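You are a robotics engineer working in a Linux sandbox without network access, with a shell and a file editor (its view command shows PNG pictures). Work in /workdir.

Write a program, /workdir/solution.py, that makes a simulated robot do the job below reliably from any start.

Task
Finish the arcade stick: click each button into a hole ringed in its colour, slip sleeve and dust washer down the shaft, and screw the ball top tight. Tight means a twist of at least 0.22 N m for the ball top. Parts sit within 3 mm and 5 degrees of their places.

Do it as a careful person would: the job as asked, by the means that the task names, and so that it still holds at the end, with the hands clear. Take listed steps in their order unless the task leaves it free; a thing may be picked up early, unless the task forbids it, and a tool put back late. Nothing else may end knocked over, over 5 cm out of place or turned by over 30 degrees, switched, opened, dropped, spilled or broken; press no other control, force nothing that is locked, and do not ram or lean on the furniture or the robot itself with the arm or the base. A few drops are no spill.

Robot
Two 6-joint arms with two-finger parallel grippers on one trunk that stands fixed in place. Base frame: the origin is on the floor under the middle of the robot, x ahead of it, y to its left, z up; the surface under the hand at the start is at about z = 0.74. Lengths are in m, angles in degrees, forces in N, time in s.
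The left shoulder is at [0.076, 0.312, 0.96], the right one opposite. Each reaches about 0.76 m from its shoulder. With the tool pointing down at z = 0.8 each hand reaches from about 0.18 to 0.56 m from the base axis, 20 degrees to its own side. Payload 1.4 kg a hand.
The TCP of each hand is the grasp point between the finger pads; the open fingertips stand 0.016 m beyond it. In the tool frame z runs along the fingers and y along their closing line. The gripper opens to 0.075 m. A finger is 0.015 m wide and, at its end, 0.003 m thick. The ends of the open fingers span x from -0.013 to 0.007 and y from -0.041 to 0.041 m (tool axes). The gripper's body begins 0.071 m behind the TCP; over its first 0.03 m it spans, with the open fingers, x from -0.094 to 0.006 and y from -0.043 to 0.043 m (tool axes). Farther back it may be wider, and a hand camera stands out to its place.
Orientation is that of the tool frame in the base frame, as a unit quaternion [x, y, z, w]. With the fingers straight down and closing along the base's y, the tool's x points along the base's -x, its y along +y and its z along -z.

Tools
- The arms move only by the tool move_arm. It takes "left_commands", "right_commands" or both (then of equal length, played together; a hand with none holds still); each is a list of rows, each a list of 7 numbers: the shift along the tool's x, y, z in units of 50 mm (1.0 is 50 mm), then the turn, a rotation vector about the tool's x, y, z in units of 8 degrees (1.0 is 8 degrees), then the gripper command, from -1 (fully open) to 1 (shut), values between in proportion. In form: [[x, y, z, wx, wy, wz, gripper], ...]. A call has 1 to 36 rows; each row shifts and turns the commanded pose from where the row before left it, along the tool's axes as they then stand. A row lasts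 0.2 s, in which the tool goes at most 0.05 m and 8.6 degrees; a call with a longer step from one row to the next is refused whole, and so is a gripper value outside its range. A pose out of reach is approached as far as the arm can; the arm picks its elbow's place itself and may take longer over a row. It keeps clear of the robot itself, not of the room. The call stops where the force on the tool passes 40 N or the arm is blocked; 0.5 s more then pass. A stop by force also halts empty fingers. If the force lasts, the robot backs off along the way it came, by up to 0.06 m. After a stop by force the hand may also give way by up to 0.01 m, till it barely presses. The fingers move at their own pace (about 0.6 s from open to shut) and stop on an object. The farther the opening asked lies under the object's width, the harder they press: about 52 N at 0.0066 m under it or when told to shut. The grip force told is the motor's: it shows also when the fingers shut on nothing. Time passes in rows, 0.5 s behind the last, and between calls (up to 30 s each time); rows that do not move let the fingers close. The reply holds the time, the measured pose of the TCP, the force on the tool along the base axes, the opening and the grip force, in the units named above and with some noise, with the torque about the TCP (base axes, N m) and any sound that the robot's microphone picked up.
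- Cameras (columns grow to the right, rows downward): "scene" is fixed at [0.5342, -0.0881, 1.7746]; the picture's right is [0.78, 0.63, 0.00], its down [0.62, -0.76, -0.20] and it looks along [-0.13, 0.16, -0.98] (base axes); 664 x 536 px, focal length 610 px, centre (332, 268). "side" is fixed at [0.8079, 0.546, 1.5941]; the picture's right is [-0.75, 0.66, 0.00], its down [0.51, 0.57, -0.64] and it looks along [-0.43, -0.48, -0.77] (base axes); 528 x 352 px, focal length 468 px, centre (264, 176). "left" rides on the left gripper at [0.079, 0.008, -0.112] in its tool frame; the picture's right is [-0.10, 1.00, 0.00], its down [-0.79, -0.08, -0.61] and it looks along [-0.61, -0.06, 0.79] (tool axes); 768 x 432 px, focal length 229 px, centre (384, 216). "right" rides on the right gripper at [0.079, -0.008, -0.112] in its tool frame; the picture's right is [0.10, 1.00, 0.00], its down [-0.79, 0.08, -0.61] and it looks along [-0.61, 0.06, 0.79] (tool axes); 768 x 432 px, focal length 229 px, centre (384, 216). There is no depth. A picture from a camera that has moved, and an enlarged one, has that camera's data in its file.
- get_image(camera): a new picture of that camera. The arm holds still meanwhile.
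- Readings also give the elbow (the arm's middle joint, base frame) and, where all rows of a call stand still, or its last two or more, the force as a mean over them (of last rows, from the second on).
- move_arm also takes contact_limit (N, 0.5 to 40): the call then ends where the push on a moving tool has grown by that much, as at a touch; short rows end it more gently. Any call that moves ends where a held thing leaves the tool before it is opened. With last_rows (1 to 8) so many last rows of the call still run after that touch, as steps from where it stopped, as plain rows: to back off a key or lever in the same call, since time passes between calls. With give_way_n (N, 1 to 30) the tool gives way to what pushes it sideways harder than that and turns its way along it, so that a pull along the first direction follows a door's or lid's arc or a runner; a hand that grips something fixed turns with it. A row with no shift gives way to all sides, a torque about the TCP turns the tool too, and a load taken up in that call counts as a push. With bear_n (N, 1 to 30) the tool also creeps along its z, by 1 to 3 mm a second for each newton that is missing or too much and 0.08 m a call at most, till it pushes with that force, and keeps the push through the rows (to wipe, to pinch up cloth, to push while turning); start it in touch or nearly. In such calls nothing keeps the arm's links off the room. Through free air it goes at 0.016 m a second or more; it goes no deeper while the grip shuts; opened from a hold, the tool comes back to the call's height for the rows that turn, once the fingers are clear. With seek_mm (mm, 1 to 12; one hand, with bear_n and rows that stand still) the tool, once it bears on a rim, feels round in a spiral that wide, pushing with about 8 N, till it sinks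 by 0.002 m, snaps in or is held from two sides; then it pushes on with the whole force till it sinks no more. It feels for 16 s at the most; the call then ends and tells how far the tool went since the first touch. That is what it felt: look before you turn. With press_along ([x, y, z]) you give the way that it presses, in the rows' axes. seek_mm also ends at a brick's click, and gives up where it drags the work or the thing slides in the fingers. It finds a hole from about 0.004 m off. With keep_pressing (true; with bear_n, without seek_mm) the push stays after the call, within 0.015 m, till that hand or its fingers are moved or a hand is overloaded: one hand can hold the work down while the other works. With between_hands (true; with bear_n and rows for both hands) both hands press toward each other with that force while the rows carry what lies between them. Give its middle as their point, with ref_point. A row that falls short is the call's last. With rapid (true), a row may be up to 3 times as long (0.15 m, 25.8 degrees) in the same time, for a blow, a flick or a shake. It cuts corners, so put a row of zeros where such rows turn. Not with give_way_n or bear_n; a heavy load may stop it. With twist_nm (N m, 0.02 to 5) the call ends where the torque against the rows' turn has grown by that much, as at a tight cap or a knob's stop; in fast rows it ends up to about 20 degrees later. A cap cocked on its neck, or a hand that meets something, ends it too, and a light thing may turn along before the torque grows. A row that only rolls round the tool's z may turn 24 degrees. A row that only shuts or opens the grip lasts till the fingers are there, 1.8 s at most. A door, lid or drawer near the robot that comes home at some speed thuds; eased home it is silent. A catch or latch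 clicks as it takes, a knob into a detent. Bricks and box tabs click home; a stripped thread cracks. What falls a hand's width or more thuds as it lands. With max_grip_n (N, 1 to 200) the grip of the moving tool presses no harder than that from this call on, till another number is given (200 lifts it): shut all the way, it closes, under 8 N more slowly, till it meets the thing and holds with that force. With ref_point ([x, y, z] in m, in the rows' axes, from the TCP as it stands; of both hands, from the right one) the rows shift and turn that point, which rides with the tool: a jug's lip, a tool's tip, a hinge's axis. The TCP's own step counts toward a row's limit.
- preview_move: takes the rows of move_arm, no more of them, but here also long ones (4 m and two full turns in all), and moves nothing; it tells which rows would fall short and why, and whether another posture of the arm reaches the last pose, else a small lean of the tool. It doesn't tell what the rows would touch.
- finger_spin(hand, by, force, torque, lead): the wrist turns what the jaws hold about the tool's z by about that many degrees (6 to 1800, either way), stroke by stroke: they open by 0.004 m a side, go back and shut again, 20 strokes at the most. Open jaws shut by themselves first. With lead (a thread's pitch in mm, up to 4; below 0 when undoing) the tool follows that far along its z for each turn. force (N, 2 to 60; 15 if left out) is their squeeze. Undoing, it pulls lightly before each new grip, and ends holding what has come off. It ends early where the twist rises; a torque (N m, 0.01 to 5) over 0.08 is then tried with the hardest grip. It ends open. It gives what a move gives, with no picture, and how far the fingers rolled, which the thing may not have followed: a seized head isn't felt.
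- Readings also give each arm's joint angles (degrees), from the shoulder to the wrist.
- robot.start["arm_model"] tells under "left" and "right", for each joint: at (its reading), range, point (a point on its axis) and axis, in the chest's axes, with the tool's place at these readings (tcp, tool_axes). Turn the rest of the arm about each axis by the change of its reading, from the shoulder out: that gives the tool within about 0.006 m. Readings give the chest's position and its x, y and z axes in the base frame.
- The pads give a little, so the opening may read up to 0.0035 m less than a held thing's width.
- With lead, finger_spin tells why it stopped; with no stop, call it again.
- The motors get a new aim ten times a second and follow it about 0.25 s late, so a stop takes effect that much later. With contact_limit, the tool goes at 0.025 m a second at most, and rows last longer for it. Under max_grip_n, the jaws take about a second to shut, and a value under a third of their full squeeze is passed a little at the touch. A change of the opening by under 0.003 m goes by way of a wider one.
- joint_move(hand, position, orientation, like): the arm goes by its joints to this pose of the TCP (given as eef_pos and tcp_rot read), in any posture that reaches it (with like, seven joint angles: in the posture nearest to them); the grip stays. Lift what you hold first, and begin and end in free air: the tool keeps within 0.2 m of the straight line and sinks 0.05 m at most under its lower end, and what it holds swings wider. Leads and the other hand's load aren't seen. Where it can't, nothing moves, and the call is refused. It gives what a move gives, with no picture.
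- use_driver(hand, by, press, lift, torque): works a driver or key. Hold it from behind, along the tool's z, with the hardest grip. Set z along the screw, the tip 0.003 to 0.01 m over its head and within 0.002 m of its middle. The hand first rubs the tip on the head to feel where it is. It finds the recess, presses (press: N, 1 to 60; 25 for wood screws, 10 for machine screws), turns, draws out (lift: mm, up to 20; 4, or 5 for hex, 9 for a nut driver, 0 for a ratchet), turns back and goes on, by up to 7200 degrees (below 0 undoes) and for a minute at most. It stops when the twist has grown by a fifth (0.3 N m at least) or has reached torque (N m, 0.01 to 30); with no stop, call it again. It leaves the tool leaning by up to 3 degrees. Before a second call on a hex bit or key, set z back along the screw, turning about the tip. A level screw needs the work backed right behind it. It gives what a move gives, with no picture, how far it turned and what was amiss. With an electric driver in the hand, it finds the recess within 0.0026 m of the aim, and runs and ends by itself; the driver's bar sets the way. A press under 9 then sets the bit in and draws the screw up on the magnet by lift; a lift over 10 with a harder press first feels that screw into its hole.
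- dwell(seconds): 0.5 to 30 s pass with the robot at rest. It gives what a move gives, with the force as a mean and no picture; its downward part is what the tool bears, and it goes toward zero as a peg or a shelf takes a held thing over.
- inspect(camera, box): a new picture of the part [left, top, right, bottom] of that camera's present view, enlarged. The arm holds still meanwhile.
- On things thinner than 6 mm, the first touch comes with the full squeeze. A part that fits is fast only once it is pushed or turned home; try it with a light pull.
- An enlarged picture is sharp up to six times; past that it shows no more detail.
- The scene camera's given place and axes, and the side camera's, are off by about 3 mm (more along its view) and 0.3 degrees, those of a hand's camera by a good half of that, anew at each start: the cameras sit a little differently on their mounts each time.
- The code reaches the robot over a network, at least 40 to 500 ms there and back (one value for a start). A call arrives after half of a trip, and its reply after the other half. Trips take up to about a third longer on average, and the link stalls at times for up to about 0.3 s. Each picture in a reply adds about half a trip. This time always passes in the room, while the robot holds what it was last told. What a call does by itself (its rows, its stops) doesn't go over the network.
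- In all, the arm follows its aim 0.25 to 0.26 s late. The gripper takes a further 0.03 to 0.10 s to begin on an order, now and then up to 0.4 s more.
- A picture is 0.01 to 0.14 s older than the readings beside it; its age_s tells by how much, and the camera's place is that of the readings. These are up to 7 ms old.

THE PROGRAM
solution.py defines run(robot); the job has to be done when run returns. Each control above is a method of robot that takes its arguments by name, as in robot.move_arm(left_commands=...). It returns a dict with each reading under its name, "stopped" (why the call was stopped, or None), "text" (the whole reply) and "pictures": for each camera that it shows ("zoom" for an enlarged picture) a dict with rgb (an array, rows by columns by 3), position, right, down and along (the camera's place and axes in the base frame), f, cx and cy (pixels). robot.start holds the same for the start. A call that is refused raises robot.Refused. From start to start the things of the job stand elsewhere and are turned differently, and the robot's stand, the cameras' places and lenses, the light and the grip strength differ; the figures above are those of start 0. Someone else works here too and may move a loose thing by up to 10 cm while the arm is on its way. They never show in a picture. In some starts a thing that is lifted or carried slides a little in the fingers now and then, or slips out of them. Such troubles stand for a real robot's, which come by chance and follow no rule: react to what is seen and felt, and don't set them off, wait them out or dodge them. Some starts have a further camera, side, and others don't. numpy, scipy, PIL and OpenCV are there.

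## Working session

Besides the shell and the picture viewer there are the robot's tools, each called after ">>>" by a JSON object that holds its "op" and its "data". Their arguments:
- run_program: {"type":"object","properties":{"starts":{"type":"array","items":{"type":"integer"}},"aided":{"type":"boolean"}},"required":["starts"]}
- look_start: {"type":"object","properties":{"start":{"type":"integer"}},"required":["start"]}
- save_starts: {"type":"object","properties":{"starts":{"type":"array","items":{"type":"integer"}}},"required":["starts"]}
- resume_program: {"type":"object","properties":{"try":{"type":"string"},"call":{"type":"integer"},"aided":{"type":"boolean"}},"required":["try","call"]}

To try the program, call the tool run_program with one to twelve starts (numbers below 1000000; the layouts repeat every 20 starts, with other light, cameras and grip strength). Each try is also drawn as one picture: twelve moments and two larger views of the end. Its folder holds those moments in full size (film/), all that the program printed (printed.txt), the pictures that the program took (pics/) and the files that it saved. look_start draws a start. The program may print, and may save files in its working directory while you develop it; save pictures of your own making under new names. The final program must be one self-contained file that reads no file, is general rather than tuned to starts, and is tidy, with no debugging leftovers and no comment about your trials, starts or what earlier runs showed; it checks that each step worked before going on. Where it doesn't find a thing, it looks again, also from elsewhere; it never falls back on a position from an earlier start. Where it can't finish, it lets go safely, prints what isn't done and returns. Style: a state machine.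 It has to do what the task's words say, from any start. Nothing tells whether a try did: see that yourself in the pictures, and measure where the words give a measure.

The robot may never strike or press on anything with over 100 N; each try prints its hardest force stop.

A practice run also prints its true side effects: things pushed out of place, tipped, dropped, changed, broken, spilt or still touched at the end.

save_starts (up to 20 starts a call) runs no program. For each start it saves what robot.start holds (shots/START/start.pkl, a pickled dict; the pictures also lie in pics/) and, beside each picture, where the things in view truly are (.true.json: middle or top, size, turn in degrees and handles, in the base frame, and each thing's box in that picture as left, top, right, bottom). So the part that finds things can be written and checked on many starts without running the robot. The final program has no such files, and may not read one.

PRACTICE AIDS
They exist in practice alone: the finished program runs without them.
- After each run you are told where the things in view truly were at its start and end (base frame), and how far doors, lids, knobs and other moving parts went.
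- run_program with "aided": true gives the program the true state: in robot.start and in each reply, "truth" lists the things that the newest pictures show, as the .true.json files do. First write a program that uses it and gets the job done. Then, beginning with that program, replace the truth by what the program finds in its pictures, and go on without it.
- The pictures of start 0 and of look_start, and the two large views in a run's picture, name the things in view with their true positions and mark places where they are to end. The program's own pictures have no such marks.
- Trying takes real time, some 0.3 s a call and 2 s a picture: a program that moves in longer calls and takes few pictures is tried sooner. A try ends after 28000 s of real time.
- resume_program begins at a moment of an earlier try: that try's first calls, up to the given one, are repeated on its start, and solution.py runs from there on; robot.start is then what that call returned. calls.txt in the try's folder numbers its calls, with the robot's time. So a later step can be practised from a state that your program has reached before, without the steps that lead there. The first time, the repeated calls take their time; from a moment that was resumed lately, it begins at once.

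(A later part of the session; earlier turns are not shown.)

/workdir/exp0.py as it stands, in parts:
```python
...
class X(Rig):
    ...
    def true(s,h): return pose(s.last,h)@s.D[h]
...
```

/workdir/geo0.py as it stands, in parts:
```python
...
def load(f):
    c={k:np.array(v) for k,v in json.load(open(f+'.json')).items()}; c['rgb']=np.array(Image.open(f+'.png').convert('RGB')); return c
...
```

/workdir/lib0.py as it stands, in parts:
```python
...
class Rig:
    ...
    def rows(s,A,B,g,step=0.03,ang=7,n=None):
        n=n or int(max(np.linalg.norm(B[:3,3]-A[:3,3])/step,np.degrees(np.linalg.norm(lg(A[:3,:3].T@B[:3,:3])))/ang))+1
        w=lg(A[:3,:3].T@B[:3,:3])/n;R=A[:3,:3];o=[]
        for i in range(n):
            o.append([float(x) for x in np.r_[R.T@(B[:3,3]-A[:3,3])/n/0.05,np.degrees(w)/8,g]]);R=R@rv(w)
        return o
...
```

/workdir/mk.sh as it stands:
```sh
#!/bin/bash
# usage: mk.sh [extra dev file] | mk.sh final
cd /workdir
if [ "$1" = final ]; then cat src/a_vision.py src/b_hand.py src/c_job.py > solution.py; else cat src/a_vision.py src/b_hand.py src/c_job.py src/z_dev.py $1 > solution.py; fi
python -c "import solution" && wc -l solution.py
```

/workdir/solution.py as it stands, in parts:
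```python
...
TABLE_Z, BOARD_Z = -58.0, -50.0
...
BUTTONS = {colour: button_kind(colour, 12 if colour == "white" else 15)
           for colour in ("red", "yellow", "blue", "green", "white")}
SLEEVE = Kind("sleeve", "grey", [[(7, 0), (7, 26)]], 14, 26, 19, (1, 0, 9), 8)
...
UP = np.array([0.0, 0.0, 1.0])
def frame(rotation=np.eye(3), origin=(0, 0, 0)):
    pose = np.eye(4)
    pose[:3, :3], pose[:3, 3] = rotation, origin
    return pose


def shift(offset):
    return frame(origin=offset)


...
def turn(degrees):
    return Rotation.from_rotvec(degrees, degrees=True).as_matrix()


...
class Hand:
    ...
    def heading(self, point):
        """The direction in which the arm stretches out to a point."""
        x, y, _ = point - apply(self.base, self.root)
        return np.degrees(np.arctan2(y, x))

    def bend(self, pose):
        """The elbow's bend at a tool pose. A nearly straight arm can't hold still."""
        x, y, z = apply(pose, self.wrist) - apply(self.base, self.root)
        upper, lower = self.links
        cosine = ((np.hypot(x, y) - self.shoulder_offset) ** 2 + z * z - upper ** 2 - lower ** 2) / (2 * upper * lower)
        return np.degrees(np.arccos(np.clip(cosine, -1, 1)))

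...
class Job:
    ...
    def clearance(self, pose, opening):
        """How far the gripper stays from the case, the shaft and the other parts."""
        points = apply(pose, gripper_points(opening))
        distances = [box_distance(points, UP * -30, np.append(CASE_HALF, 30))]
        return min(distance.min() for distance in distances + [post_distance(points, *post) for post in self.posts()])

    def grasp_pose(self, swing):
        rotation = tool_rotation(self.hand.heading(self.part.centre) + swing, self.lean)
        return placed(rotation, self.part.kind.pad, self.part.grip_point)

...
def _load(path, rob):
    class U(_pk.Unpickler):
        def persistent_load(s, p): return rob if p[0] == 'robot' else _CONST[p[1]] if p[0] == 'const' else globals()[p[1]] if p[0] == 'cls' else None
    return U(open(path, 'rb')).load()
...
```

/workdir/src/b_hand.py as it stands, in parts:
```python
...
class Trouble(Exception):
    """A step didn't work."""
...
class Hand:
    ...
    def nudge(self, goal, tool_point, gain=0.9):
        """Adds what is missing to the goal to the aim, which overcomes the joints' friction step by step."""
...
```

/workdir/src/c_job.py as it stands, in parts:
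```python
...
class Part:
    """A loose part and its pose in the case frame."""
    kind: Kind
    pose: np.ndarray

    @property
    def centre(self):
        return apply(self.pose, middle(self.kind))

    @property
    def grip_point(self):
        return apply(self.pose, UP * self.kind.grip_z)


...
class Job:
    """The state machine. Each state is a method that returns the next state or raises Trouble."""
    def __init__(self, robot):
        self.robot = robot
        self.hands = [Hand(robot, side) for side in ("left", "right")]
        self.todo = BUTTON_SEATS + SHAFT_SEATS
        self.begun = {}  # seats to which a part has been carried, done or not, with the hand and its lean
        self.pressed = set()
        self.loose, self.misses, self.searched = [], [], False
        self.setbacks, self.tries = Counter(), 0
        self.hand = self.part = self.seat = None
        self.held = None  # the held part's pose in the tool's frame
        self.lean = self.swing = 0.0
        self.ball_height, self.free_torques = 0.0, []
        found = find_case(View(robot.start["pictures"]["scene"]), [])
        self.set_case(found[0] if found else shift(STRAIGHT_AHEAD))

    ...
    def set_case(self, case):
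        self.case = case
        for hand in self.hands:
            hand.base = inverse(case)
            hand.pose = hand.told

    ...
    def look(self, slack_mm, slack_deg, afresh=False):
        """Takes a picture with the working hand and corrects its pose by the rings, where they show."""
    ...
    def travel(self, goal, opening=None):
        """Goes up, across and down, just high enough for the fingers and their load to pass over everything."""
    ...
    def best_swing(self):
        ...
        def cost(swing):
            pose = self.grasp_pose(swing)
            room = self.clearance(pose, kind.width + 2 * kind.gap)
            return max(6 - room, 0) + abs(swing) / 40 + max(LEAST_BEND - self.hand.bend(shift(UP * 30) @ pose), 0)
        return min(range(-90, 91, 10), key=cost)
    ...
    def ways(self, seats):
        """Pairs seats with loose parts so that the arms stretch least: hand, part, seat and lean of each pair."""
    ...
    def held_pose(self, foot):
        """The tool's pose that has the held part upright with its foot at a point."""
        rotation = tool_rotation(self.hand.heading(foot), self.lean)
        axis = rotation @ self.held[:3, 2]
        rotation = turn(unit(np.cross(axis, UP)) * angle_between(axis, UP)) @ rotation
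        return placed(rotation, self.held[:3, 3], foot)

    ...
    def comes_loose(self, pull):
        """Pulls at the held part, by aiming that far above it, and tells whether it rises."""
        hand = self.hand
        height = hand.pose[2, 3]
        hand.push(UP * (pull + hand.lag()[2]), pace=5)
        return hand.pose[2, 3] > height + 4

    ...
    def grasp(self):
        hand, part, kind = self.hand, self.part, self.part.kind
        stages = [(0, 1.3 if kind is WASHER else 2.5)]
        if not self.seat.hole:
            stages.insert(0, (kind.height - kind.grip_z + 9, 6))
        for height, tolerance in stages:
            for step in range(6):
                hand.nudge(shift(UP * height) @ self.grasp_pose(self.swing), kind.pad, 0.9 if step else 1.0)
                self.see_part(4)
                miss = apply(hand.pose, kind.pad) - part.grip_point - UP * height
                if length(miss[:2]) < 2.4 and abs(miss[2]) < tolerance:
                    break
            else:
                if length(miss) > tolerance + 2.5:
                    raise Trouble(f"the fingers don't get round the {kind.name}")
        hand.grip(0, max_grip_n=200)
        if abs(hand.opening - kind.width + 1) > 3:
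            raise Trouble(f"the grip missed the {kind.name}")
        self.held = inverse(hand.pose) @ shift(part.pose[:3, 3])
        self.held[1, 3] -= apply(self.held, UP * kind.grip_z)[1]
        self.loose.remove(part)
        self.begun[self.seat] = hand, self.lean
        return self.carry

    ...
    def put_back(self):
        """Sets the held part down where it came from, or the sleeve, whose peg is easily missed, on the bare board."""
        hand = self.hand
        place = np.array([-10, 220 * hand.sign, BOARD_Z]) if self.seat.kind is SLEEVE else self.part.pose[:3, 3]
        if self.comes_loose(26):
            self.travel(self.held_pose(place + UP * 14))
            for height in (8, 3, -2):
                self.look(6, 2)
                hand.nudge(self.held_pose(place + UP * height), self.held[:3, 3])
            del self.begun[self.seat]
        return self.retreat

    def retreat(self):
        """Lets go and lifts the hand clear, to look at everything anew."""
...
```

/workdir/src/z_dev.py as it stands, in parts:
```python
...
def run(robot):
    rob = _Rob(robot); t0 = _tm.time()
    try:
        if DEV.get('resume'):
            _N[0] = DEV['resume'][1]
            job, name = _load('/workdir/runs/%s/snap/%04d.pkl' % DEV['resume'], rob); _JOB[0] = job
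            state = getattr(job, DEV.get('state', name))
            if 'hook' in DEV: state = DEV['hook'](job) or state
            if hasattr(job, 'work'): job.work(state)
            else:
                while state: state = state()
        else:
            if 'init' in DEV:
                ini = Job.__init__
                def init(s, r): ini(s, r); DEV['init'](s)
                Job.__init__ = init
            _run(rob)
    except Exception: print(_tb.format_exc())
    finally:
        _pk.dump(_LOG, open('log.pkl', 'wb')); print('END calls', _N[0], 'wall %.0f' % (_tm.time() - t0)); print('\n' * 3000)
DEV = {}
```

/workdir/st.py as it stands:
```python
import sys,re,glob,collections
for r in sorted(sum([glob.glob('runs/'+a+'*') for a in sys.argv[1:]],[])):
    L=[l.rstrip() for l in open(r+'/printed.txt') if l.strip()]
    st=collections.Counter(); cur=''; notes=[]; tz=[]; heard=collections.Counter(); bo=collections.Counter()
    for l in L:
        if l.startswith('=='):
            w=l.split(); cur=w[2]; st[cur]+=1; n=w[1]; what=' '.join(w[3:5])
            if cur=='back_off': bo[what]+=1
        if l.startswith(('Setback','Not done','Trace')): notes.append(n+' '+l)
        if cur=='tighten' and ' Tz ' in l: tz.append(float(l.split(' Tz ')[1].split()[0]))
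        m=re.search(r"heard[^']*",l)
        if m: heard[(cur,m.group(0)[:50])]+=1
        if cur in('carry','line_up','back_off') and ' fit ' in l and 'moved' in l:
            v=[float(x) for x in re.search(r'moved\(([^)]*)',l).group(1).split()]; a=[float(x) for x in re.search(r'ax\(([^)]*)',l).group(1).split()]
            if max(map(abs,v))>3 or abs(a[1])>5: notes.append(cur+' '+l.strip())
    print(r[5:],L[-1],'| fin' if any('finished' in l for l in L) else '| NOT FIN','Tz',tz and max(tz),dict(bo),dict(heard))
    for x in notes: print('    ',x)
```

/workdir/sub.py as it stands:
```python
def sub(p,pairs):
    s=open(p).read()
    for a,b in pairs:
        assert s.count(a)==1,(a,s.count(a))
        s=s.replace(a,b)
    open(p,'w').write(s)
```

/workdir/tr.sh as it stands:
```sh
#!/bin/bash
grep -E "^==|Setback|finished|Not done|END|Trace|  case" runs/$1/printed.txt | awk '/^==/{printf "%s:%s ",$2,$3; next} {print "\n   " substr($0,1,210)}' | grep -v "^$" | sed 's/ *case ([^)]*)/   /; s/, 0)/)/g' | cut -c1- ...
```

```bash
cd /workdir && for r in runs/021_* runs/017_*; do echo -n "$r "; awk '/^== .* grasp ball/{print $0; p=1; next} /^==/{p=0} p&&/lag/{print}' $r/printed.txt | sed -E 's/.*(lean [0-9]+ swing -?[0-9]+).*/\1/; s/.*lag(\([^)]*\)).*/\1/' | tr '\n' ' '; echo; done
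```

```text
runs/021_start64 lean 10 swing -70 (0.3 1.0 1.7) (1.5 0.1 3.1) (-0.5 0.6 3.1) 
runs/021_start65 lean 10 swing -80 (0.6 -1.0 3.4) (0.8 -0.3 2.7) (0.8 -1.3 2.4) 
runs/021_start66 lean 10 swing -70 (2.5 -1.2 4.8) (2.7 -0.4 3.4) (2.3 -0.8 3.1) 
runs/021_start67 lean 10 swing -70 (0.5 0.3 2.0) (1.6 0.7 0.6) (1.4 0.4 0.7) 
runs/021_start68 lean 10 swing -70 (-1.5 -1.8 4.0) (-0.5 0.4 4.3) (-0.8 -0.2 4.1) 
runs/021_start69 lean 10 swing -70 (1.3 -0.5 2.5) (1.3 0.3 2.0) (1.2 -0.4 1.9) 
runs/021_start70 lean 10 swing -70 (0.7 -3.6 3.4) (0.4 -3.1 3.4) (0.3 -3.0 2.9) 
runs/021_start71 lean 10 swing -70 (0.8 -1.4 3.2) (0.7 -2.0 4.4) (0.7 -1.6 4.2) 
runs/021_start72 lean 10 swing 70 (-0.8 -0.6 3.4) (-0.5 -3.9 3.5) (-1.0 -2.1 3.7) 
runs/021_start73 lean 10 swing 70 (1.9 1.0 1.4) (2.2 0.5 1.5) (1.9 1.1 1.3) 
runs/021_start74 lean 10 swing 0 (2.0 -0.6 4.2) (3.6 -0.2 8.2) (5.6 2.0 10.4) (7.7 5.0 11.1) lean 10 swing -70 (2.4 0.7 3.0) (2.8 1.3 3.9) (2.3 0.2 4.3) 
runs/021_start75 lean 16 swing -50 (0.3 -1.5 1.8) (0.7 -2.1 4.0) (3.3 -1.5 5.1) (2.4 -0.4 3.0) (3.6 -0.7 2.5) 
runs/017_start52 lean 10 swing 70 (2.1 -1.3 4.6) (3.3 -1.6 3.4) (1.4 -1.3 3.1) 
runs/017_start53 lean 10 swing 70 (0.8 -4.4 3.4) (2.4 -4.1 2.6) (2.6 -3.8 -0.4) (0.5 -3.6 -2.9) (-3.3 -3.9 -5.0) (-1.1 -2.5 -1.0) (1.9 -2.8 2.3) (-0.2 -2.3 2.3) 
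runs/017_start54 lean 10 swing -70 (0.7 1.0 3.3) (0.9 1.3 4.1) (1.0 1.2 4.2) 
runs/017_start55 lean 17 swing -50 (1.0 -0.7 4.5) (0.6 -1.8 3.5) (0.8 -1.7 3.4) 
runs/017_start56 lean 10 swing -80 (0.9 -0.7 5.2) (0.7 0.1 5.2) (0.2 -0.3 4.0) 
runs/017_start57 lean 10 swing -70 (1.9 0.5 5.3) (1.2 0.6 4.9) (0.9 0.1 4.3) 
runs/017_start58 lean 10 swing -70 (3.1 -0.1 4.2) (3.0 0.8 4.8) (2.4 0.3 4.6) 
runs/017_start59 lean 10 swing 70 (2.8 -1.5 1.7) (1.7 -1.2 0.2) (2.3 -0.9 -0.3) 
runs/017_start60 lean 10 swing -80 (1.0 -1.7 4.1) (1.5 -2.0 3.1) (1.5 -2.2 2.7) 
runs/017_start61 lean 10 swing 70 (1.9 -0.7 2.6) (2.7 -1.5 3.4) (3.6 0.5 3.4) 
runs/017_start62 lean 12 swing -60 (-3.3 0.5 2.4) (-0.8 -1.3 4.0) (0.3 0.1 2.7) (-0.7 0.5 1.1) 
runs/017_start63 lean 10 swing -80 (-0.1 -1.7 3.1) (-0.2 -0.8 4.1) (-0.5 -1.1 3.9) 
```

```bash
cd /workdir && cat lg.py; ls runs/021_start74/pics | sed -n 1,3p; ls runs/021_start74/pics | grep -E "^(42[4-9]|43[0-3])"
```

```text
import pickle,sys,glob,json,numpy as np,cv2
from PIL import Image
np.set_printoptions(suppress=True,precision=2,linewidth=200)
exec(''.join(open(f'/workdir/src/{f}').read() for f in ('a_vision.py','b_hand.py')))
from mont import mont
KINDS_={k.name:k for k in [*BUTTONS.values(),SLEEVE,WASHER,BALL]}
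_idx={}
def picfile(run,meta):
    if run not in _idx:
        _idx[run]=[(f,json.load(open(f))) for f in sorted(glob.glob(f'/workdir/runs/{run}/pics/*.json')) if 'true' not in f]
    for f,j in _idx[run]:
        if np.allclose(j['position'],meta['position'],atol=1e-6) and abs(j['f']-meta['f'])<1e-3 and abs(j['cx']-meta['cx'])<1e-3 and abs(j['cy']-meta['cy'])<1e-3 and np.allclose(j['along'],meta['along'],atol=1e-6): return f[:-5]+'.png'
class _H: pass
def getview(run,e):
    m=dict(e['meta']); f=picfile(run,m)
    if f is None: return None
    m['rgb']=np.array(Image.open(f).convert('RGB')); v=View(m); v.file=f
    if e['cam'] in('left','right'):
        h=_H(); h.eye=e['eye']; v.hidden=Hand.covers(h,e['opening'])
    return v
def log(run): return pickle.load(open(f'/workdir/runs/{run}/log.pkl','rb'))
def draw(im,v,pose,kind,col):
    p,_=silhouette(kind.shape,inverse(pose)[:3,3],96); p=apply(pose,p); p=p[v.shows(p)]
    for q in v.project(p): cv2.circle(im,(int(q[0]*16-8),int(q[1]*16-8)),14,col,-1,cv2.LINE_AA,4)
def tile(v,e,res=None,mask=False,txt=''):
    im=v.rgb.astype(np.uint8).copy(); k=KINDS_[e['kind']]
    if mask: im=np.ascontiguousarray(np.repeat((v.mask(k.colour)*200).astype(np.uint8)[...,None],3,2))
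    draw(im,v,e['guess'],k,(0,200,255))
    if res is not None: draw(im,v,res[0],k,(255,0,255))
    cv2.putText(im,'#%s %s %s'%(e['n'],res is not None and '%.2f'%res[2],txt),(130,25),0,0.8,(255,255,0),2)
    return im[:,124:-124]
def ptile(v,e,pose=None,model=None,scale=2):
    if pose is None: pose=e['r'][0] if e['r'] else e['guess']
    filled=[HOLES[i] for i in e['filled']]
    im=cv2.resize(v.rgb.astype(np.uint8),None,fx=scale,fy=scale,interpolation=cv2.INTER_CUBIC)
    p,n,w=visible_edges(v,pose,model or panel_model(filled)); px=v.project(apply(pose,p)); off,found=v.edges(px,n,w,1.5)
    for q,o,f in zip(px,off,found):
        cv2.circle(im,(int(q[0]*16*scale-8),int(q[1]*16*scale-8)),20,(0,255,0) if f and abs(o)<0.8 else (255,0,255) if f else (255,60,0),-1,cv2.LINE_AA,4)
    return im
000_left.json
000_left.png
000_right.json
425_zoom.json
425_zoom.png
426_left.json
426_left.png
428_left.json
428_left.png
430_left.json
430_left.png
433_left.json
433_left.png
```

```bash
cd /workdir && cat > t33.py <<'E'
import solution as S, numpy as np
class R: pass
job,name=S._load('/workdir/runs/021_start74/snap/0422.pkl',R())
print(name, job.part.centre, job.hand.heading(job.part.centre), [ (p.kind.name,p.centre) for p in job.loose])
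k=job.part.kind
for sw in range(-90,91,10):
    pose=job.grasp_pose(sw); room=job.clearance(pose,k.width+2*k.gap)
    print(sw, round(room,1), round(job.hand.bend(S.shift(S.UP*30)@pose),1))
E
python t33.py; grep -m3 "  case" runs/021_start74/printed.txt | cut -c1-600
```

```text
approach [ 47.8  176.71 -33.5 ] -16.16738041503156 [('ball top', array([ 47.8 , 176.71, -33.5 ]))]
-90 4.5 66.2
-80 6.4 66.3
-70 7.0 66.3
-60 4.8 66.4
-50 3.1 66.5
-40 1.5 66.6
-30 1.0 66.6
-20 1.6 66.7
-10 3.3 66.7
0 4.3 66.7
10 2.6 66.7
20 0.3 66.7
30 -1.1 66.7
40 -1.4 66.6
50 -0.4 66.6
60 1.6 66.5
70 3.5 66.5
80 7.2 66.4
90 12.3 66.3
    case (445.8 9.0 798.0) [('red b', '(-66.9 256.5 -50.0)', 0), ('red b', '(-2.0 -190.0 -50.0)', 0), ('yello', '(-66.0 -254.3 -50.0)', 0), ('yello', '(-1.8 -253.8 -50.0)', 0), ('blue ', '(-2.7 256.3 -50.0)', 0), ('blue ', '(-66.0 -190.0 -50.0)', 0), ('green', '(-2.7 192.3 -50.0)', 0), ('green', '(-66.7 192.3 -50.0)', 0), ('white', '(60.2 -189.7 -50.0)', 0), ('white', '(60.0 -253.7 -50.0)', 0), ('dust ', '(65.1 253.6 -39.0)', 0), ('ball ', '(47.8 176.7 -50.0)', 0), ('sleev', '(77.7 206.3 -50.0)', 0)]
    case (445.9 8.7 798.0) [('ball ', '(47.1 176.4 -50.0)', 0)]
```

```bash
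cd /workdir && cat > t33.py <<'E'
import solution as S, numpy as np, glob, re
class R: pass
for run in sorted(glob.glob('runs/021_*')+glob.glob('runs/017_*')):
    out=[]
    for l in open(run+'/printed.txt'):
        m=re.match(r'== #(\d+) approach',l)
        if not m: continue
        try: job,name=S._load('/workdir/%s/snap/%04d.pkl'%(run,int(m.group(1))),R())
        except Exception as e: continue
        if name!='approach': continue
        k=job.part.kind; rows=[]
        for sw in range(-90,91,10):
            pose=job.grasp_pose(sw); rows.append((sw,job.clearance(pose,k.width+2*k.gap),job.hand.bend(S.shift(S.UP*30)@pose)))
        a=min(rows,key=lambda r:max(6-r[1],0)+abs(r[0])/40+max(48-r[2],0))
        b=min(rows,key=lambda r:2*max(6-r[1],0)+abs(r[0])/40+max(48-r[2],0))
        if a[0]!=0 or a!=b or a[1]<7: out.append('%s %d/%.1f/%.0f'%(k.name[:5],*a)+(' -> %d/%.1f/%.0f'%b if a!=b else ''))
    print(run[5:],' | '.join(out))
E
python t33.py
```

```text
017_start52 sleev 10/5.9/48 | ball  70/5.9/56
017_start53 ball  70/9.3/65
017_start54 sleev 20/7.8/57 | ball  -70/6.5/67
017_start55 sleev 30/6.1/49 | ball  -50/8.4/54
017_start56 sleev 10/8.6/48 | ball  -80/6.2/62
017_start57 sleev 20/6.3/57 | ball  -70/6.0/66
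017_start58 sleev 20/5.9/82 | ball  -70/6.9/89
017_start59 sleev 10/8.0/67 | ball  70/6.2/78
017_start60 sleev 20/7.9/49 | ball  -80/6.1/53
017_start61 sleev 10/6.8/52 | ball  70/6.1/64
017_start62 green 0/5.3/48 -> 10/7.7/47 | sleev 20/6.0/48 | ball  -60/6.2/50
017_start63 sleev 20/8.1/62 | ball  -80/7.3/71
021_start64 sleev 20/6.9/76 | ball  -70/6.2/83
021_start65 sleev 10/6.6/50 | ball  -80/6.5/62
021_start66 sleev 20/7.4/81 | ball  -70/6.2/89
021_start67 sleev 20/6.1/78 | ball  -70/6.6/84
021_start68 sleev 20/8.0/56 | ball  -70/5.9/67
021_start69 sleev 20/8.2/82 | ball  -70/6.9/90
021_start70 sleev 20/8.2/73 | ball  -70/6.4/81
021_start71 sleev 30/8.5/54 | ball  -70/6.7/62
021_start72 sleev 10/5.8/48 -> 20/9.5/48 | ball  70/6.1/56
021_start73 sleev 0/6.6/51 | ball  70/9.4/66
021_start74 sleev 20/7.7/56 | ball  0/4.3/67 -> -70/7.0/66 | ball  -70/6.8/67
021_start75 sleev 30/6.4/50 | ball  -50/8.1/54
```

```bash
cd /workdir && cp -r src src_bak5 && python - <<'E'
from sub import sub
sub('src/b_hand.py',[
('''    @property
    def pose(self):
        return frame(self.tilt @ self.told[:3, :3], self.told[:3, 3] + self.offset)
''','''    def pose_at(self, read):
        told = self.base @ read @ shift(self.skew)
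        return frame(self.tilt @ told[:3, :3], told[:3, 3] + self.offset)

    @property
    def pose(self):
        return self.pose_at(self.read)
''')])
sub('src/c_job.py',[
("return max(6 - room, 0) + abs(swing) / 40","return 2 * max(6 - room, 0) + abs(swing) / 40"),
("        self.held = None  # the held part's pose in the tool's frame\n","        self.held = None  # the held part's pose in the tool's frame\n        self.picked_at = None  # the hand's readings as it took the part\n"),
("        self.loose.remove(part)\n","        self.picked_at = hand.read\n        self.loose.remove(part)\n"),
('''        place = np.array([-10, 220 * hand.sign, BOARD_Z]) if self.seat.kind is SLEEVE else self.part.pose[:3, 3]
        if self.comes_loose(26):
            self.travel(self.held_pose(place + UP * 14))
            for height in (8, 3, -2):
                self.look(6, 2)
                hand.nudge(self.held_pose(place + UP * height), self.held[:3, 3])
''','''        if self.comes_loose(26):
            bare_board = np.array([-10, 220 * hand.sign, BOARD_Z])
            goal = self.held_pose(bare_board) if self.seat.kind is SLEEVE else hand.pose_at(self.picked_at)
            self.travel(shift(UP * 14) @ goal)
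            for height in (9, 5, 2, -1):
                if self.seat.kind is SLEEVE:
                    self.look(6, 2)
                hand.nudge(shift(UP * height) @ goal, self.held[:3, 3])
''')])
E
./mk.sh && cat > t34.py <<'E'
import solution as S, numpy as np, pickle, glob
from itertools import product
class R: pass
r=R(); r.start=pickle.load(open('shots/15/start.pkl','rb'))
job=S.Job(r)
P=[('red',-66,255),('red',-2,-190),('yellow',-66,-254),('yellow',-2,-254),('blue',-2,255),('blue',-66,-190),('green',-2,191),('green',-66,191),('white',60,-190),('white',60,-254)]
for x,y,yaw in product((360,490,510),(-120,-100,100,120),(-8,8)):
    job.set_case(S.frame(S.turn(S.UP*yaw),(x,y,798)))
    job.loose=[S.Part(S.BUTTONS[c],S.shift((a,b,-50))) for c,a,b in P]+[S.Part(S.SLEEVE,S.shift((76,206,-50))),S.Part(S.WASHER,S.shift((64,254,-39))),S.Part(S.BALL,S.shift((47,176,-50)))]
    w=job.ways(S.BUTTON_SEATS+S.SHAFT_SEATS)
    print(x,y,yaw,len(w),' '.join('%s%s%d'%(s.kind.name[:2],h.side[0].upper(),l) for h,p,s,l in w))
E
python t34.py
```

```text
1564 solution.py
360 -120 -8 13 reL19 yeR10 blR10 grR10 grL12 blL21 reR10 yeR10 whR10 whR10 slL10 duL10 baL10
360 -120 8 13 reR10 yeR10 blR10 grR10 grL14 blR16 reR10 yeR10 whR10 whR10 slL10 duL10 baL10
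360 -100 -8 13 reL15 yeR10 blR10 grR10 grL10 blL17 reR10 yeR10 whR10 whR10 slL10 duL10 baL10
360 -100 8 13 reL15 yeR10 blR10 grR10 grL10 blL19 reR10 yeR10 whR10 whR10 slL10 duL10 baL10
360 100 -8 13 reL10 yeR13 blR10 grL10 grL10 blL10 reR10 yeR10 whR16 whR10 slL10 duL10 baL10
360 100 8 13 reL10 yeR15 blR10 grL10 grL10 blL10 reR10 yeR10 whR21 whR15 slL10 duL10 baL10
360 120 -8 13 reL10 yeL10 blR10 grL10 grL10 blL10 reR10 yeR10 whR19 whR11 slL10 duL10 baL10
360 120 8 13 reL10 yeR18 blL10 grL10 grL10 blR11 reR10 yeR10 whR24 whR18 slL10 duL10 baL10
490 -120 -8 13 reL36 yeR10 blR10 grR24 grL30 blL36 reR10 yeR10 whR17 whR14 slL32 duL28 baL34
490 -120 8 13 reR23 yeR11 blR10 grR25 grR13 blR32 reR10 yeR10 whR21 whR20 slL26 duL24 baL30
490 -100 -8 13 reL34 yeR11 blR10 grR28 grL27 blL33 reR10 yeR10 whR18 whR15 slL31 duL26 baL31
490 -100 8 13 reR26 yeR13 blR11 grR16 grL28 blL35 reR10 yeR10 whR22 whR21 slL23 duL21 baL26
490 100 -8 13 reL11 yeL26 blL20 grL22 grL10 blL10 reR20 yeR13 whR36 whR31 slL22 duL21 baL14
490 100 8 13 reL10 yeR34 blL27 grL27 grL10 blL10 reR22 yeR17 whR39 whR36 slL10 duL10 baL10
490 120 -8 13 reL10 yeL22 blL17 grL20 grL10 blL10 reR23 yeR16 whL35 whR33 slL22 duL21 baL14
490 120 8 13 reL10 yeR36 blL24 grL25 grL10 blL10 reR25 yeR20 whR41 whR38 slL10 duL10 baL10
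510 -120 -8 13 reL38 yeR14 blR10 grR28 grL32 blL38 reR10 yeR10 whR22 whR18 slL35 duL31 baL38
510 -120 8 13 reR25 yeR16 blR35 grR28 grR16 blR10 reR10 yeR10 whR25 whR25 slL29 duL27 baL34
510 -100 -8 13 reL36 yeR15 blR11 grR31 grL30 blL35 reR10 yeR10 whR23 whR19 slL34 duL30 baL35
510 -100 8 13 reR29 yeR17 blR16 grR19 grL31 blL37 reR10 yeR10 whR27 whR25 slL26 duL25 baL31
510 100 -8 13 reL15 yeL29 blL23 grL26 grL10 blL12 reR24 yeR16 whR38 whR34 slL27 duL25 baL19
510 100 8 13 reL14 yeR37 blR33 grL31 grL10 blL13 reR26 yeR21 whR42 whR39 slL14 duL10 baL10
510 120 -8 13 reL13 yeL25 blL21 grL23 grL10 blL12 reR26 yeR19 whL37 whR35 slL27 duL26 baL19
510 120 8 13 reL13 yeR39 blL27 grL29 grL10 blL11 reR28 yeR23 whR44 whR41 slL14 duL11 baL10
```

```bash
cd /workdir && python - <<'E'
import json,glob
for i in range(20):
    f=glob.glob(f'shots/{i}/pics/*scene*.true.json')[0]; t=json.load(open(f))
    t=t if isinstance(t,list) else t.get('things',t)
    for o in t:
        if 'case' in str(o.get('name')): print(i,o.get('middle'),o.get('turn',o.get('turn_deg')), [k for k in o] if i==0 else '')
E
```

```text
0 None None ['name', 'centre', 'size', 'yaw', 'tilt', 'foot_top_z', 'box']
1 None None 
2 None None 
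3 None None 
4 None None 
5 None None 
6 None None 
7 None None 
8 None None 
9 None None 
10 None None 
11 None None 
12 None None 
13 None None 
14 None None 
15 None None 
16 None None 
17 None None 
18 None None 
19 None None 
```

```bash
cd /workdir && python - <<'E'
from sub import sub
sub('src/z_dev.py',[("    finally:\n        _pk.dump(_LOG","    finally:\n        if 'truth' in robot.start:\n            for o in robot.get_image(camera='scene')['truth']: print('TRUE', o['name'], o.get('centre'), 'tilt', o.get('tilt'))\n        _pk.dump(_LOG")])
E
cat > src/x8.py <<'E'
# injected faults on the whole job: one forced Trouble per kind while holding
_once = set()
def _fault(name, pred=lambda s: True, after=False):
    fn = getattr(Job, name)
    def st(s):
        key = (name, s.seat.kind.name)
        if key not in _once and pred(s):
            _once.add(key)
            if after: fn(s)
            raise Trouble('INJECTED')
        return fn(s)
    st.__name__ = name
    setattr(Job, name, st)
_fault('line_up', lambda s: s.seat.kind.colour not in ('red', 'yellow', 'blue'), after=True)
E
./mk.sh src/x8.py
```

```text
1580 solution.py
```

>>> {"op": "run_program", "data": {"starts": [58,52,62,55,53,59], "aided": true}}

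```text
start 58: the program ran to its end; ended at 571 s after 689 calls; force stops 0; side effects: none; picture: runs/022_start58/film.png
truly, at the start (base frame, m): arcade stick case middle [0.369, -0.021, 0.79], turned -89.0 degrees; shaft sleeve middle [0.443, 0.186, 0.761], turned 91.0 degrees; dust washer middle [0.43, 0.235, 0.76], turned 91.0 degrees; red arcade button middle [0.37, -0.211, 0.762], turned 91.0 degrees; green arcade button middle [0.299, 0.168, 0.762], turned 91.0 degrees; yellow arcade button middle [0.307, -0.276, 0.762], turned 91.0 degrees; blue arcade button middle [0.362, 0.233, 0.762], turned 91.0 degrees; blue arcade button middle [0.306, -0.212, 0.762], turned 91.0 degrees; red arcade button middle [0.298, 0.232, 0.762], turned 91.0 degrees; green arcade button middle [0.363, 0.169, 0.762], turned 91.0 degrees; yellow arcade button middle [0.371, -0.275, 0.762], turned 91.0 degrees; white arcade button middle [0.432, -0.21, 0.762], turned 91.0 degrees; white arcade button middle [0.433, -0.274, 0.762], turned 91.0 degrees; ball top middle [0.414, 0.155, 0.764], turned 91.0 degrees; kit board middle [0.369, -0.021, 0.751], turned -89.0 degrees; red t-shirt middle [0.627, 0.453, 0.809], its own corners (two of the hem, then the upper outer ends) [[0.785, 0.494, 0.798], [0.783, 0.403, 0.8], [0.68, 0.352, 0.809], [0.684, 0.552, 0.808]], the middle of its top edge [0.807, 0.449, 0.785], 28% lying open
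truly, at the end (base frame, m): arcade stick case middle [0.369, -0.021, 0.79], turned -89.0 degrees; shaft sleeve middle [0.361, 0.065, 0.811], turned 45.0 degrees; dust washer middle [0.435, 0.241, 0.76], turned 94.0 degrees; red arcade button middle [0.342, -0.089, 0.792], turned 112.0 degrees; green arcade button middle [0.327, -0.009, 0.792], turned 50.0 degrees; yellow arcade button middle [0.337, -0.129, 0.792], turned 116.0 degrees; blue arcade button middle [0.341, -0.049, 0.792], turned 52.0 degrees; blue arcade button middle [0.388, -0.088, 0.792], turned 104.0 degrees; red arcade button middle [0.373, -0.009, 0.792], turned 60.0 degrees; green arcade button middle [0.383, -0.128, 0.792], turned 61.0 degrees; yellow arcade button middle [0.387, -0.048, 0.792], turned 124.0 degrees; white arcade button middle [0.436, -0.067, 0.792], turned 109.0 degrees; white arcade button middle [0.436, -0.111, 0.792], turned 112.0 degrees; ball top middle [0.414, 0.155, 0.764], turned 91.0 degrees; red t-shirt middle [0.627, 0.453, 0.809], its own corners (two of the hem, then the upper outer ends) [[0.785, 0.494, 0.798], [0.783, 0.403, 0.8], [0.68, 0.352, 0.809], [0.684, 0.552, 0.808]], the middle of its top edge [0.807, 0.449, 0.785], 28% lying open; teal t-shirt middle [0.627, 0.453, 0.789], its own corners (two of the hem, then the upper outer ends) [[0.785, 0.494, 0.786], [0.783, 0.403, 0.787], [0.68, 0.352, 0.788], [0.684, 0.552, 0.788]], the middle of its top edge [0.81, 0.449, 0.781], 29% lying open

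start 52: the program ran to its end; ended at 762 s after 789 calls; force stops 0; side effects: none; picture: runs/022_start52/film.png
truly, at the start (base frame, m): arcade stick case middle [0.486, 0.09, 0.79], turned -87.0 degrees; shaft sleeve middle [0.551, 0.3, 0.761], turned 93.0 degrees; dust washer middle [0.536, 0.348, 0.76], turned 93.0 degrees; red arcade button middle [0.495, -0.099, 0.762], turned 93.0 degrees; green arcade button middle [0.408, 0.276, 0.762], turned 93.0 degrees; yellow arcade button middle [0.435, -0.167, 0.762], turned 93.0 degrees; blue arcade button middle [0.468, 0.344, 0.762], turned 93.0 degrees; blue arcade button middle [0.431, -0.103, 0.762], turned 93.0 degrees; red arcade button middle [0.405, 0.34, 0.762], turned 93.0 degrees; green arcade button middle [0.472, 0.28, 0.762], turned 93.0 degrees; yellow arcade button middle [0.499, -0.163, 0.762], turned 93.0 degrees; white arcade button middle [0.557, -0.096, 0.762], turned 93.0 degrees; white arcade button middle [0.561, -0.16, 0.762], turned 93.0 degrees; ball top middle [0.523, 0.268, 0.764], turned 93.0 degrees
truly, at the end (base frame, m): arcade stick case middle [0.486, 0.091, 0.79], turned -86.0 degrees; shaft sleeve middle [0.475, 0.175, 0.811], turned 60.0 degrees; dust washer middle [0.475, 0.175, 0.799], turned 71.0 degrees; red arcade button middle [0.462, 0.021, 0.792], turned 108.0 degrees; green arcade button middle [0.443, 0.1, 0.792], turned 69.0 degrees; yellow arcade button middle [0.458, -0.019, 0.792], turned 109.0 degrees; blue arcade button middle [0.46, 0.061, 0.792], turned 56.0 degrees; blue arcade button middle [0.508, 0.024, 0.792], turned 110.0 degrees; red arcade button middle [0.489, 0.103, 0.792], turned 62.0 degrees; green arcade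 button middle [0.504, -0.016, 0.792], turned 60.0 degrees; yellow arcade button middle [0.505, 0.064, 0.792], turned 117.0 degrees; white arcade button middle [0.555, 0.047, 0.792], turned 106.0 degrees; white arcade button middle [0.557, 0.003, 0.792], turned 108.0 degrees; ball top middle [0.475, 0.175, 0.84], turned 127.0 degrees

start 62: the program ran to its end; ended at 916 s after 729 calls; force stops 0; side effects: none; picture: runs/022_start62/film.png
truly, at the start (base frame, m): arcade stick case middle [0.481, -0.025, 0.79], turned -88.0 degrees; shaft sleeve middle [0.551, 0.183, 0.761], turned 92.0 degrees; dust washer middle [0.537, 0.232, 0.76], turned 92.0 degrees; red arcade button middle [0.487, -0.215, 0.762], turned 92.0 degrees; green arcade button middle [0.408, 0.163, 0.762], turned 92.0 degrees; yellow arcade button middle [0.426, -0.281, 0.762], turned 92.0 degrees; blue arcade button middle [0.469, 0.229, 0.762], turned 92.0 degrees; blue arcade button middle [0.423, -0.217, 0.762], turned 92.0 degrees; red arcade button middle [0.405, 0.226, 0.762], turned 92.0 degrees; green arcade button middle [0.472, 0.165, 0.762], turned 92.0 degrees; yellow arcade button middle [0.49, -0.279, 0.762], turned 92.0 degrees; white arcade button middle [0.549, -0.212, 0.762], turned 92.0 degrees; white arcade button middle [0.552, -0.276, 0.762], turned 92.0 degrees; ball top middle [0.522, 0.152, 0.764], turned 92.0 degrees
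truly, at the end (base frame, m): arcade stick case middle [0.482, -0.024, 0.79], turned -88.0 degrees; shaft sleeve middle [0.473, 0.06, 0.811], turned 44.0 degrees; dust washer middle [0.473, 0.06, 0.799], turned 71.0 degrees; red arcade button middle [0.456, -0.093, 0.792], turned 107.0 degrees; green arcade button middle [0.498, -0.131, 0.792], turned 52.0 degrees; yellow arcade button middle [0.452, -0.133, 0.792], turned 112.0 degrees; blue arcade button middle [0.455, -0.053, 0.792], turned 59.0 degrees; blue arcade button middle [0.502, -0.091, 0.792], turned 105.0 degrees; red arcade button middle [0.485, -0.012, 0.792], turned 67.0 degrees; green arcade button middle [0.439, -0.013, 0.792], turned 71.0 degrees; yellow arcade button middle [0.501, -0.051, 0.792], turned 119.0 degrees; white arcade button middle [0.55, -0.069, 0.792], turned 105.0 degrees; white arcade button middle [0.551, -0.113, 0.792], turned 111.0 degrees; ball top middle [0.473, 0.061, 0.84], turned 120.0 degrees

start 55: the program ran to its end; ended at 886 s after 798 calls; force stops 0; side effects: none; picture: runs/022_start55/film.png
truly, at the start (base frame, m): arcade stick case middle [0.484, -0.049, 0.79], turned -85.0 degrees; shaft sleeve middle [0.544, 0.162, 0.761], turned 95.0 degrees; dust washer middle [0.527, 0.21, 0.76], turned 95.0 degrees; red arcade button middle [0.499, -0.239, 0.762], turned 95.0 degrees; green arcade button middle [0.401, 0.134, 0.762], turned 95.0 degrees; yellow arcade button middle [0.44, -0.308, 0.762], turned 95.0 degrees; blue arcade button middle [0.46, 0.204, 0.762], turned 95.0 degrees; blue arcade button middle [0.435, -0.244, 0.762], turned 95.0 degrees; red arcade button middle [0.396, 0.198, 0.762], turned 95.0 degrees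; green arcade button middle [0.465, 0.14, 0.762], turned 95.0 degrees; yellow arcade button middle [0.504, -0.302, 0.762], turned 95.0 degrees; white arcade button middle [0.56, -0.233, 0.762], turned 95.0 degrees; white arcade button middle [0.566, -0.297, 0.762], turned 95.0 degrees; ball top middle [0.516, 0.129, 0.764], turned 95.0 degrees; orange block middle [0.48, 0.727, 0.77], turned -90.0 degrees; frame bar middle [0.57, 0.619, 0.749], turned -180.0 degrees
truly, at the end (base frame, m): arcade stick case middle [0.484, -0.05, 0.79], turned -85.0 degrees; shaft sleeve middle [0.471, 0.034, 0.811], turned 43.0 degrees; dust washer middle [0.472, 0.034, 0.799], turned 73.0 degrees; red arcade button middle [0.462, -0.12, 0.792], turned 110.0 degrees; green arcade button middle [0.506, -0.156, 0.792], turned 62.0 degrees; yellow arcade button middle [0.46, -0.16, 0.792], turned 115.0 degrees; blue arcade button middle [0.459, -0.08, 0.792], turned 63.0 degrees; blue arcade button middle [0.508, -0.116, 0.792], turned 108.0 degrees; red arcade button middle [0.487, -0.037, 0.792], turned 72.0 degrees; green arcade button middle [0.442, -0.041, 0.792], turned 74.0 degrees; yellow arcade button middle [0.505, -0.076, 0.792], turned 123.0 degrees; white arcade button middle [0.554, -0.092, 0.792], turned 109.0 degrees; white arcade button middle [0.558, -0.136, 0.792], turned 113.0 degrees; ball top middle [0.471, 0.034, 0.84], turned 100.0 degrees

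start 53: the program ran to its end; ended at 948 s after 769 calls; force stops 0; side effects: none; picture: runs/022_start53/film.png
truly, at the start (base frame, m): arcade stick case middle [0.441, 0.099, 0.79], turned -96.0 degrees; shaft sleeve middle [0.541, 0.294, 0.761], turned 84.0 degrees; dust washer middle [0.534, 0.344, 0.76], turned 84.0 degrees; red arcade button middle [0.419, -0.09, 0.762], turned 84.0 degrees; green arcade button middle [0.396, 0.295, 0.762], turned 84.0 degrees; yellow arcade button middle [0.349, -0.147, 0.762], turned 84.0 degrees; blue arcade button middle [0.467, 0.351, 0.762], turned 84.0 degrees; blue arcade button middle [0.356, -0.083, 0.762], turned 84.0 degrees; red arcade button middle [0.403, 0.358, 0.762], turned 84.0 degrees; green arcade button middle [0.46, 0.288, 0.762], turned 84.0 degrees; yellow arcade button middle [0.412, -0.154, 0.762], turned 84.0 degrees; white arcade button middle [0.481, -0.097, 0.762], turned 84.0 degrees; white arcade button middle [0.474, -0.16, 0.762], turned 84.0 degrees; ball top middle [0.508, 0.268, 0.764], turned 84.0 degrees
truly, at the end (base frame, m): arcade stick case middle [0.442, 0.099, 0.79], turned -96.0 degrees; shaft sleeve middle [0.446, 0.184, 0.811], turned 63.0 degrees; dust washer middle [0.446, 0.185, 0.799], turned 62.0 degrees; red arcade button middle [0.407, 0.035, 0.792], turned 97.0 degrees; green arcade button middle [0.401, 0.116, 0.792], turned 55.0 degrees; yellow arcade button middle [0.396, -0.004, 0.792], turned 96.0 degrees; blue arcade button middle [0.411, 0.075, 0.792], turned 45.0 degrees; blue arcade button middle [0.452, 0.03, 0.792], turned 102.0 degrees; red arcade button middle [0.447, 0.111, 0.792], turned 48.0 degrees; green arcade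 button middle [0.442, -0.009, 0.792], turned 46.0 degrees; yellow arcade button middle [0.457, 0.07, 0.792], turned 103.0 degrees; white arcade button middle [0.502, 0.044, 0.792], turned 95.0 degrees; white arcade button middle [0.497, 0.001, 0.792], turned 99.0 degrees; ball top middle [0.445, 0.184, 0.84], turned -34.0 degrees

start 59: the program ran to its end; ended at 940 s after 705 calls; force stops 0; side effects: none; picture: runs/022_start59/film.png
truly, at the start (base frame, m): arcade stick case middle [0.412, 0.06, 0.79], turned -93.0 degrees; shaft sleeve middle [0.5, 0.261, 0.761], turned 87.0 degrees; dust washer middle [0.49, 0.31, 0.76], turned 87.0 degrees; red arcade button middle [0.401, -0.13, 0.762], turned 87.0 degrees; green arcade button middle [0.355, 0.253, 0.762], turned 87.0 degrees; yellow arcade button middle [0.333, -0.191, 0.762], turned 87.0 degrees; blue arcade button middle [0.423, 0.314, 0.762], turned 87.0 degrees; blue arcade button middle [0.337, -0.127, 0.762], turned 87.0 degrees; red arcade button middle [0.359, 0.317, 0.762], turned 87.0 degrees; green arcade button middle [0.419, 0.25, 0.762], turned 87.0 degrees; yellow arcade button middle [0.397, -0.194, 0.762], turned 87.0 degrees; white arcade button middle [0.462, -0.133, 0.762], turned 87.0 degrees; white arcade button middle [0.459, -0.197, 0.762], turned 87.0 degrees; ball top middle [0.469, 0.232, 0.764], turned 87.0 degrees; kit board middle [0.412, 0.06, 0.751], turned -93.0 degrees; red t-shirt middle [0.626, 0.503, 0.809], its own corners (two of the hem, then the upper outer ends) [[0.785, 0.544, 0.798], [0.783, 0.454, 0.8], [0.679, 0.402, 0.809], [0.684, 0.603, 0.808]], the middle of its top edge [0.807, 0.499, 0.785], 28% lying open
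truly, at the end (base frame, m): arcade stick case middle [0.412, 0.061, 0.79], turned -93.0 degrees; shaft sleeve middle [0.41, 0.146, 0.811], turned 57.0 degrees; dust washer middle [0.411, 0.145, 0.799], turned 61.0 degrees; red arcade button middle [0.38, -0.006, 0.792], turned 103.0 degrees; green arcade button middle [0.37, 0.075, 0.792], turned 60.0 degrees; yellow arcade button middle [0.373, -0.046, 0.792], turned 98.0 degrees; blue arcade button middle [0.382, 0.034, 0.792], turned 43.0 degrees; blue arcade button middle [0.426, -0.008, 0.792], turned 53.0 degrees; red arcade button middle [0.416, 0.072, 0.792], turned 50.0 degrees; green arcade button middle [0.418, -0.048, 0.792], turned 51.0 degrees; yellow arcade button middle [0.428, 0.032, 0.792], turned 112.0 degrees; white arcade button middle [0.475, 0.009, 0.792], turned 101.0 degrees; white arcade button middle [0.473, -0.034, 0.792], turned 106.0 degrees; ball top middle [0.41, 0.146, 0.84], turned -31.0 degrees; red t-shirt middle [0.626, 0.503, 0.809], its own corners (two of the hem, then the upper outer ends) [[0.785, 0.544, 0.798], [0.783, 0.454, 0.8], [0.679, 0.402, 0.809], [0.684, 0.603, 0.808]], the middle of its top edge [0.807, 0.499, 0.785], 28% lying open; teal t-shirt middle [0.626, 0.503, 0.789], its own corners (two of the hem, then the upper outer ends) [[0.785, 0.545, 0.786], [0.783, 0.453, 0.787], [0.679, 0.402, 0.788], [0.684, 0.603, 0.788]], the middle of its top edge [0.81, 0.499, 0.781], 29% lying open
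```

```bash
cd /workdir && python st.py 022; grep -h TRUE runs/022_start52/printed.txt runs/022_start55/printed.txt runs/022_start58/printed.txt | cut -c1-120; ./tr.sh 022_start58 | tail -32
```

```text
022_start52 END calls 788 wall 915 | fin Tz 0.5 {'red button': 1, 'sleeve left': 1} {('press', 'heard: snap'): 10}
     #55 Setback in line_up: INJECTED
     #323 Setback in line_up: INJECTED
     #463 Setback in line_up: INJECTED
     #562 Setback in line_up: INJECTED
     #647 Setback in line_up: INJECTED
022_start53 END calls 768 wall 982 | fin Tz 0.59 {'blue button': 1, 'green button': 1} {('press', 'heard: snap'): 10}
     #55 Setback in line_up: INJECTED
     #306 Setback in line_up: INJECTED
     #427 Setback in line_up: INJECTED
     #452 Setback in approach: the sleeve isn't where it was seen
     #534 Setback in line_up: INJECTED
     #619 Setback in line_up: INJECTED
022_start55 END calls 797 wall 973 | fin Tz 0.44 {'dust washer': 2} {('press', 'heard: snap'): 10}
     #75 Setback in line_up: INJECTED
     #176 Setback in line_up: INJECTED
     #197 Setback in approach: the white button isn't where it was seen
     #416 Setback in line_up: INJECTED
     #487 Setback in line_up: INJECTED
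     #616 Setback in line_up: INJECTED
022_start58 END calls 688 wall 653 | NOT FIN Tz [] {'blue button': 1} {('press', 'heard: snap'): 10}
     #132 Setback in line_up: INJECTED
     #220 Setback in approach: the green button isn't where it was seen
     #287 Setback in line_up: INJECTED
     #442 Setback in line_up: INJECTED
     #523 Setback in line_up: INJECTED
     #554 Setback in approach: the dust washer isn't where it was seen
     #566 Setback in approach: the dust washer isn't where it was seen
     #578 Setback in approach: the dust washer isn't where it was seen
     #612 Setback in approach: the dust washer isn't where it was seen
     #643 Setback in plan: no dust washer is in sight and in reach
     #674 Setback in approach: the dust washer isn't where it was seen
     #688 Not done: dust washer, ball top
022_start59 END calls 704 wall 974 | fin Tz 0.47 {'sleeve left': 1} {('press', 'heard: snap'): 10}
     #51 Setback in line_up: INJECTED
     #137 Setback in approach: the yellow button isn't where it was seen
     #258 Setback in line_up: INJECTED
     #410 Setback in line_up: INJECTED
     #485 Setback in line_up: INJECTED
     #558 Setback in line_up: INJECTED
022_start62 END calls 728 wall 982 | fin Tz 0.44 {} {('press', 'heard: snap'): 10}
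     #100 Setback in line_up: INJECTED
     #298 Setback in line_up: INJECTED
     #424 Setback in line_up: INJECTED
     #499 Setback in line_up: INJECTED
     #580 Setback in line_up: INJECTED
TRUE arcade stick case [0.486, 0.091, 0.79] tilt 0
TRUE shaft sleeve [0.475, 0.175, 0.811] tilt 0
TRUE dust washer [0.475, 0.175, 0.799] tilt 0
TRUE red arcade button [0.462, 0.021, 0.792] tilt 0
TRUE green arcade button [0.443, 0.1, 0.792] tilt 0
TRUE yellow arcade button [0.458, -0.019, 0.792] tilt 0
TRUE blue arcade button [0.46, 0.061, 0.792] tilt 0
TRUE blue arcade button [0.508, 0.024, 0.792] tilt 0
TRUE red arcade button [0.489, 0.103, 0.792] tilt 0
TRUE green arcade button [0.504, -0.016, 0.792] tilt 0
TRUE yellow arcade button [0.505, 0.064, 0.792] tilt 0
TRUE white arcade button [0.555, 0.047, 0.792] tilt 0
TRUE white arcade button [0.557, 0.003, 0.792] tilt 0
TRUE ball top [0.475, 0.175, 0.84] tilt 0
TRUE arcade stick case [0.484, -0.05, 0.79] tilt 0
TRUE shaft sleeve [0.471, 0.034, 0.811] tilt 0
TRUE dust washer [0.472, 0.034, 0.799] tilt 0
TRUE red arcade button [0.462, -0.12, 0.792] tilt 0
TRUE green arcade button [0.506, -0.156, 0.792] tilt 0
TRUE yellow arcade button [0.46, -0.16, 0.792] tilt 0
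TRUE blue arcade button [0.459, -0.08, 0.792] tilt 0
TRUE blue arcade button [0.508, -0.116, 0.792] tilt 0
TRUE red arcade button [0.487, -0.037, 0.792] tilt 0
TRUE green arcade button [0.442, -0.041, 0.792] tilt 0
TRUE yellow arcade button [0.505, -0.076, 0.792] tilt 0
TRUE white arcade button [0.554, -0.092, 0.792] tilt 0
TRUE white arcade button [0.558, -0.136, 0.792] tilt 0
TRUE ball top [0.471, 0.034, 0.84] tilt 0
TRUE arcade stick case [0.369, -0.021, 0.79] tilt 0
TRUE shaft sleeve [0.361, 0.065, 0.811] tilt 0
TRUE dust washer [0.435, 0.241, 0.76] tilt 36
TRUE red arcade button [0.342, -0.089, 0.792] tilt 0
TRUE green arcade button [0.327, -0.009, 0.792] tilt 0
TRUE yellow arcade button [0.337, -0.129, 0.792] tilt 0
TRUE blue arcade button [0.341, -0.049, 0.792] tilt 0
TRUE blue arcade button [0.388, -0.088, 0.792] tilt 0
TRUE red arcade button [0.373, -0.009, 0.792] tilt 0
TRUE green arcade button [0.383, -0.128, 0.792] tilt 0
TRUE yellow arcade button [0.387, -0.048, 0.792] tilt 0
TRUE white arcade button [0.436, -0.067, 0.792] tilt 0
TRUE white arcade button [0.436, -0.111, 0.792] tilt 0
TRUE ball top [0.414, 0.155, 0.764] tilt 0
TRUE red t-shirt [0.627, 0.453, 0.809] tilt None
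TRUE teal t-shirt [0.627, 0.453, 0.789] tilt None
   Setback in approach: the dust washer isn't where it was seen
#557:retreat #559:survey 
    [('dust ', '(70.0 260.0 -39.0)'), ('ball ', '(48.0 176.0 -50.0)')]
#564:plan #566:approach 
   Setback in approach: the dust washer isn't where it was seen
#569:retreat #571:survey 
    [('dust ', '(70.0 260.0 -39.0)'), ('ball ', '(48.0 176.0 -50.0)')]
#576:plan #578:approach 
   Setback in approach: the dust washer isn't where it was seen
#581:retreat #583:survey 
    [('ball ', '(48.0 176.0 -50.0)')]
#592:plan #592:search 
    [('ball ', '(48.0 176.0 -50.0)'), ('dust ', '(88.2 289.5 -58.0)')]
#609:plan #612:approach 
   Setback in approach: the dust washer isn't where it was seen
#615:retreat #617:survey 
    [('ball ', '(48.0 176.0 -50.0)')]
#626:plan #626:search 
    [('ball ', '(48.0 176.0 -50.0)')]
#643:plan 
   Setback in plan: no dust washer is in sight and in reach
#643:retreat #645:survey 
    [('ball ', '(48.0 176.0 -50.0)')]
#654:plan #654:search 
    [('ball ', '(48.0 176.0 -50.0)'), ('dust ', '(91.8 305.0 -58.0)')]
#671:plan #674:approach 
   Setback in approach: the dust washer isn't where it was seen
#677:retreat #679:survey 
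    [('ball ', '(48.0 176.0 -50.0)')]
#688:plan #688:finish #688:report 
   Not done: dust washer, ball top
   END calls 688 wall 653
```

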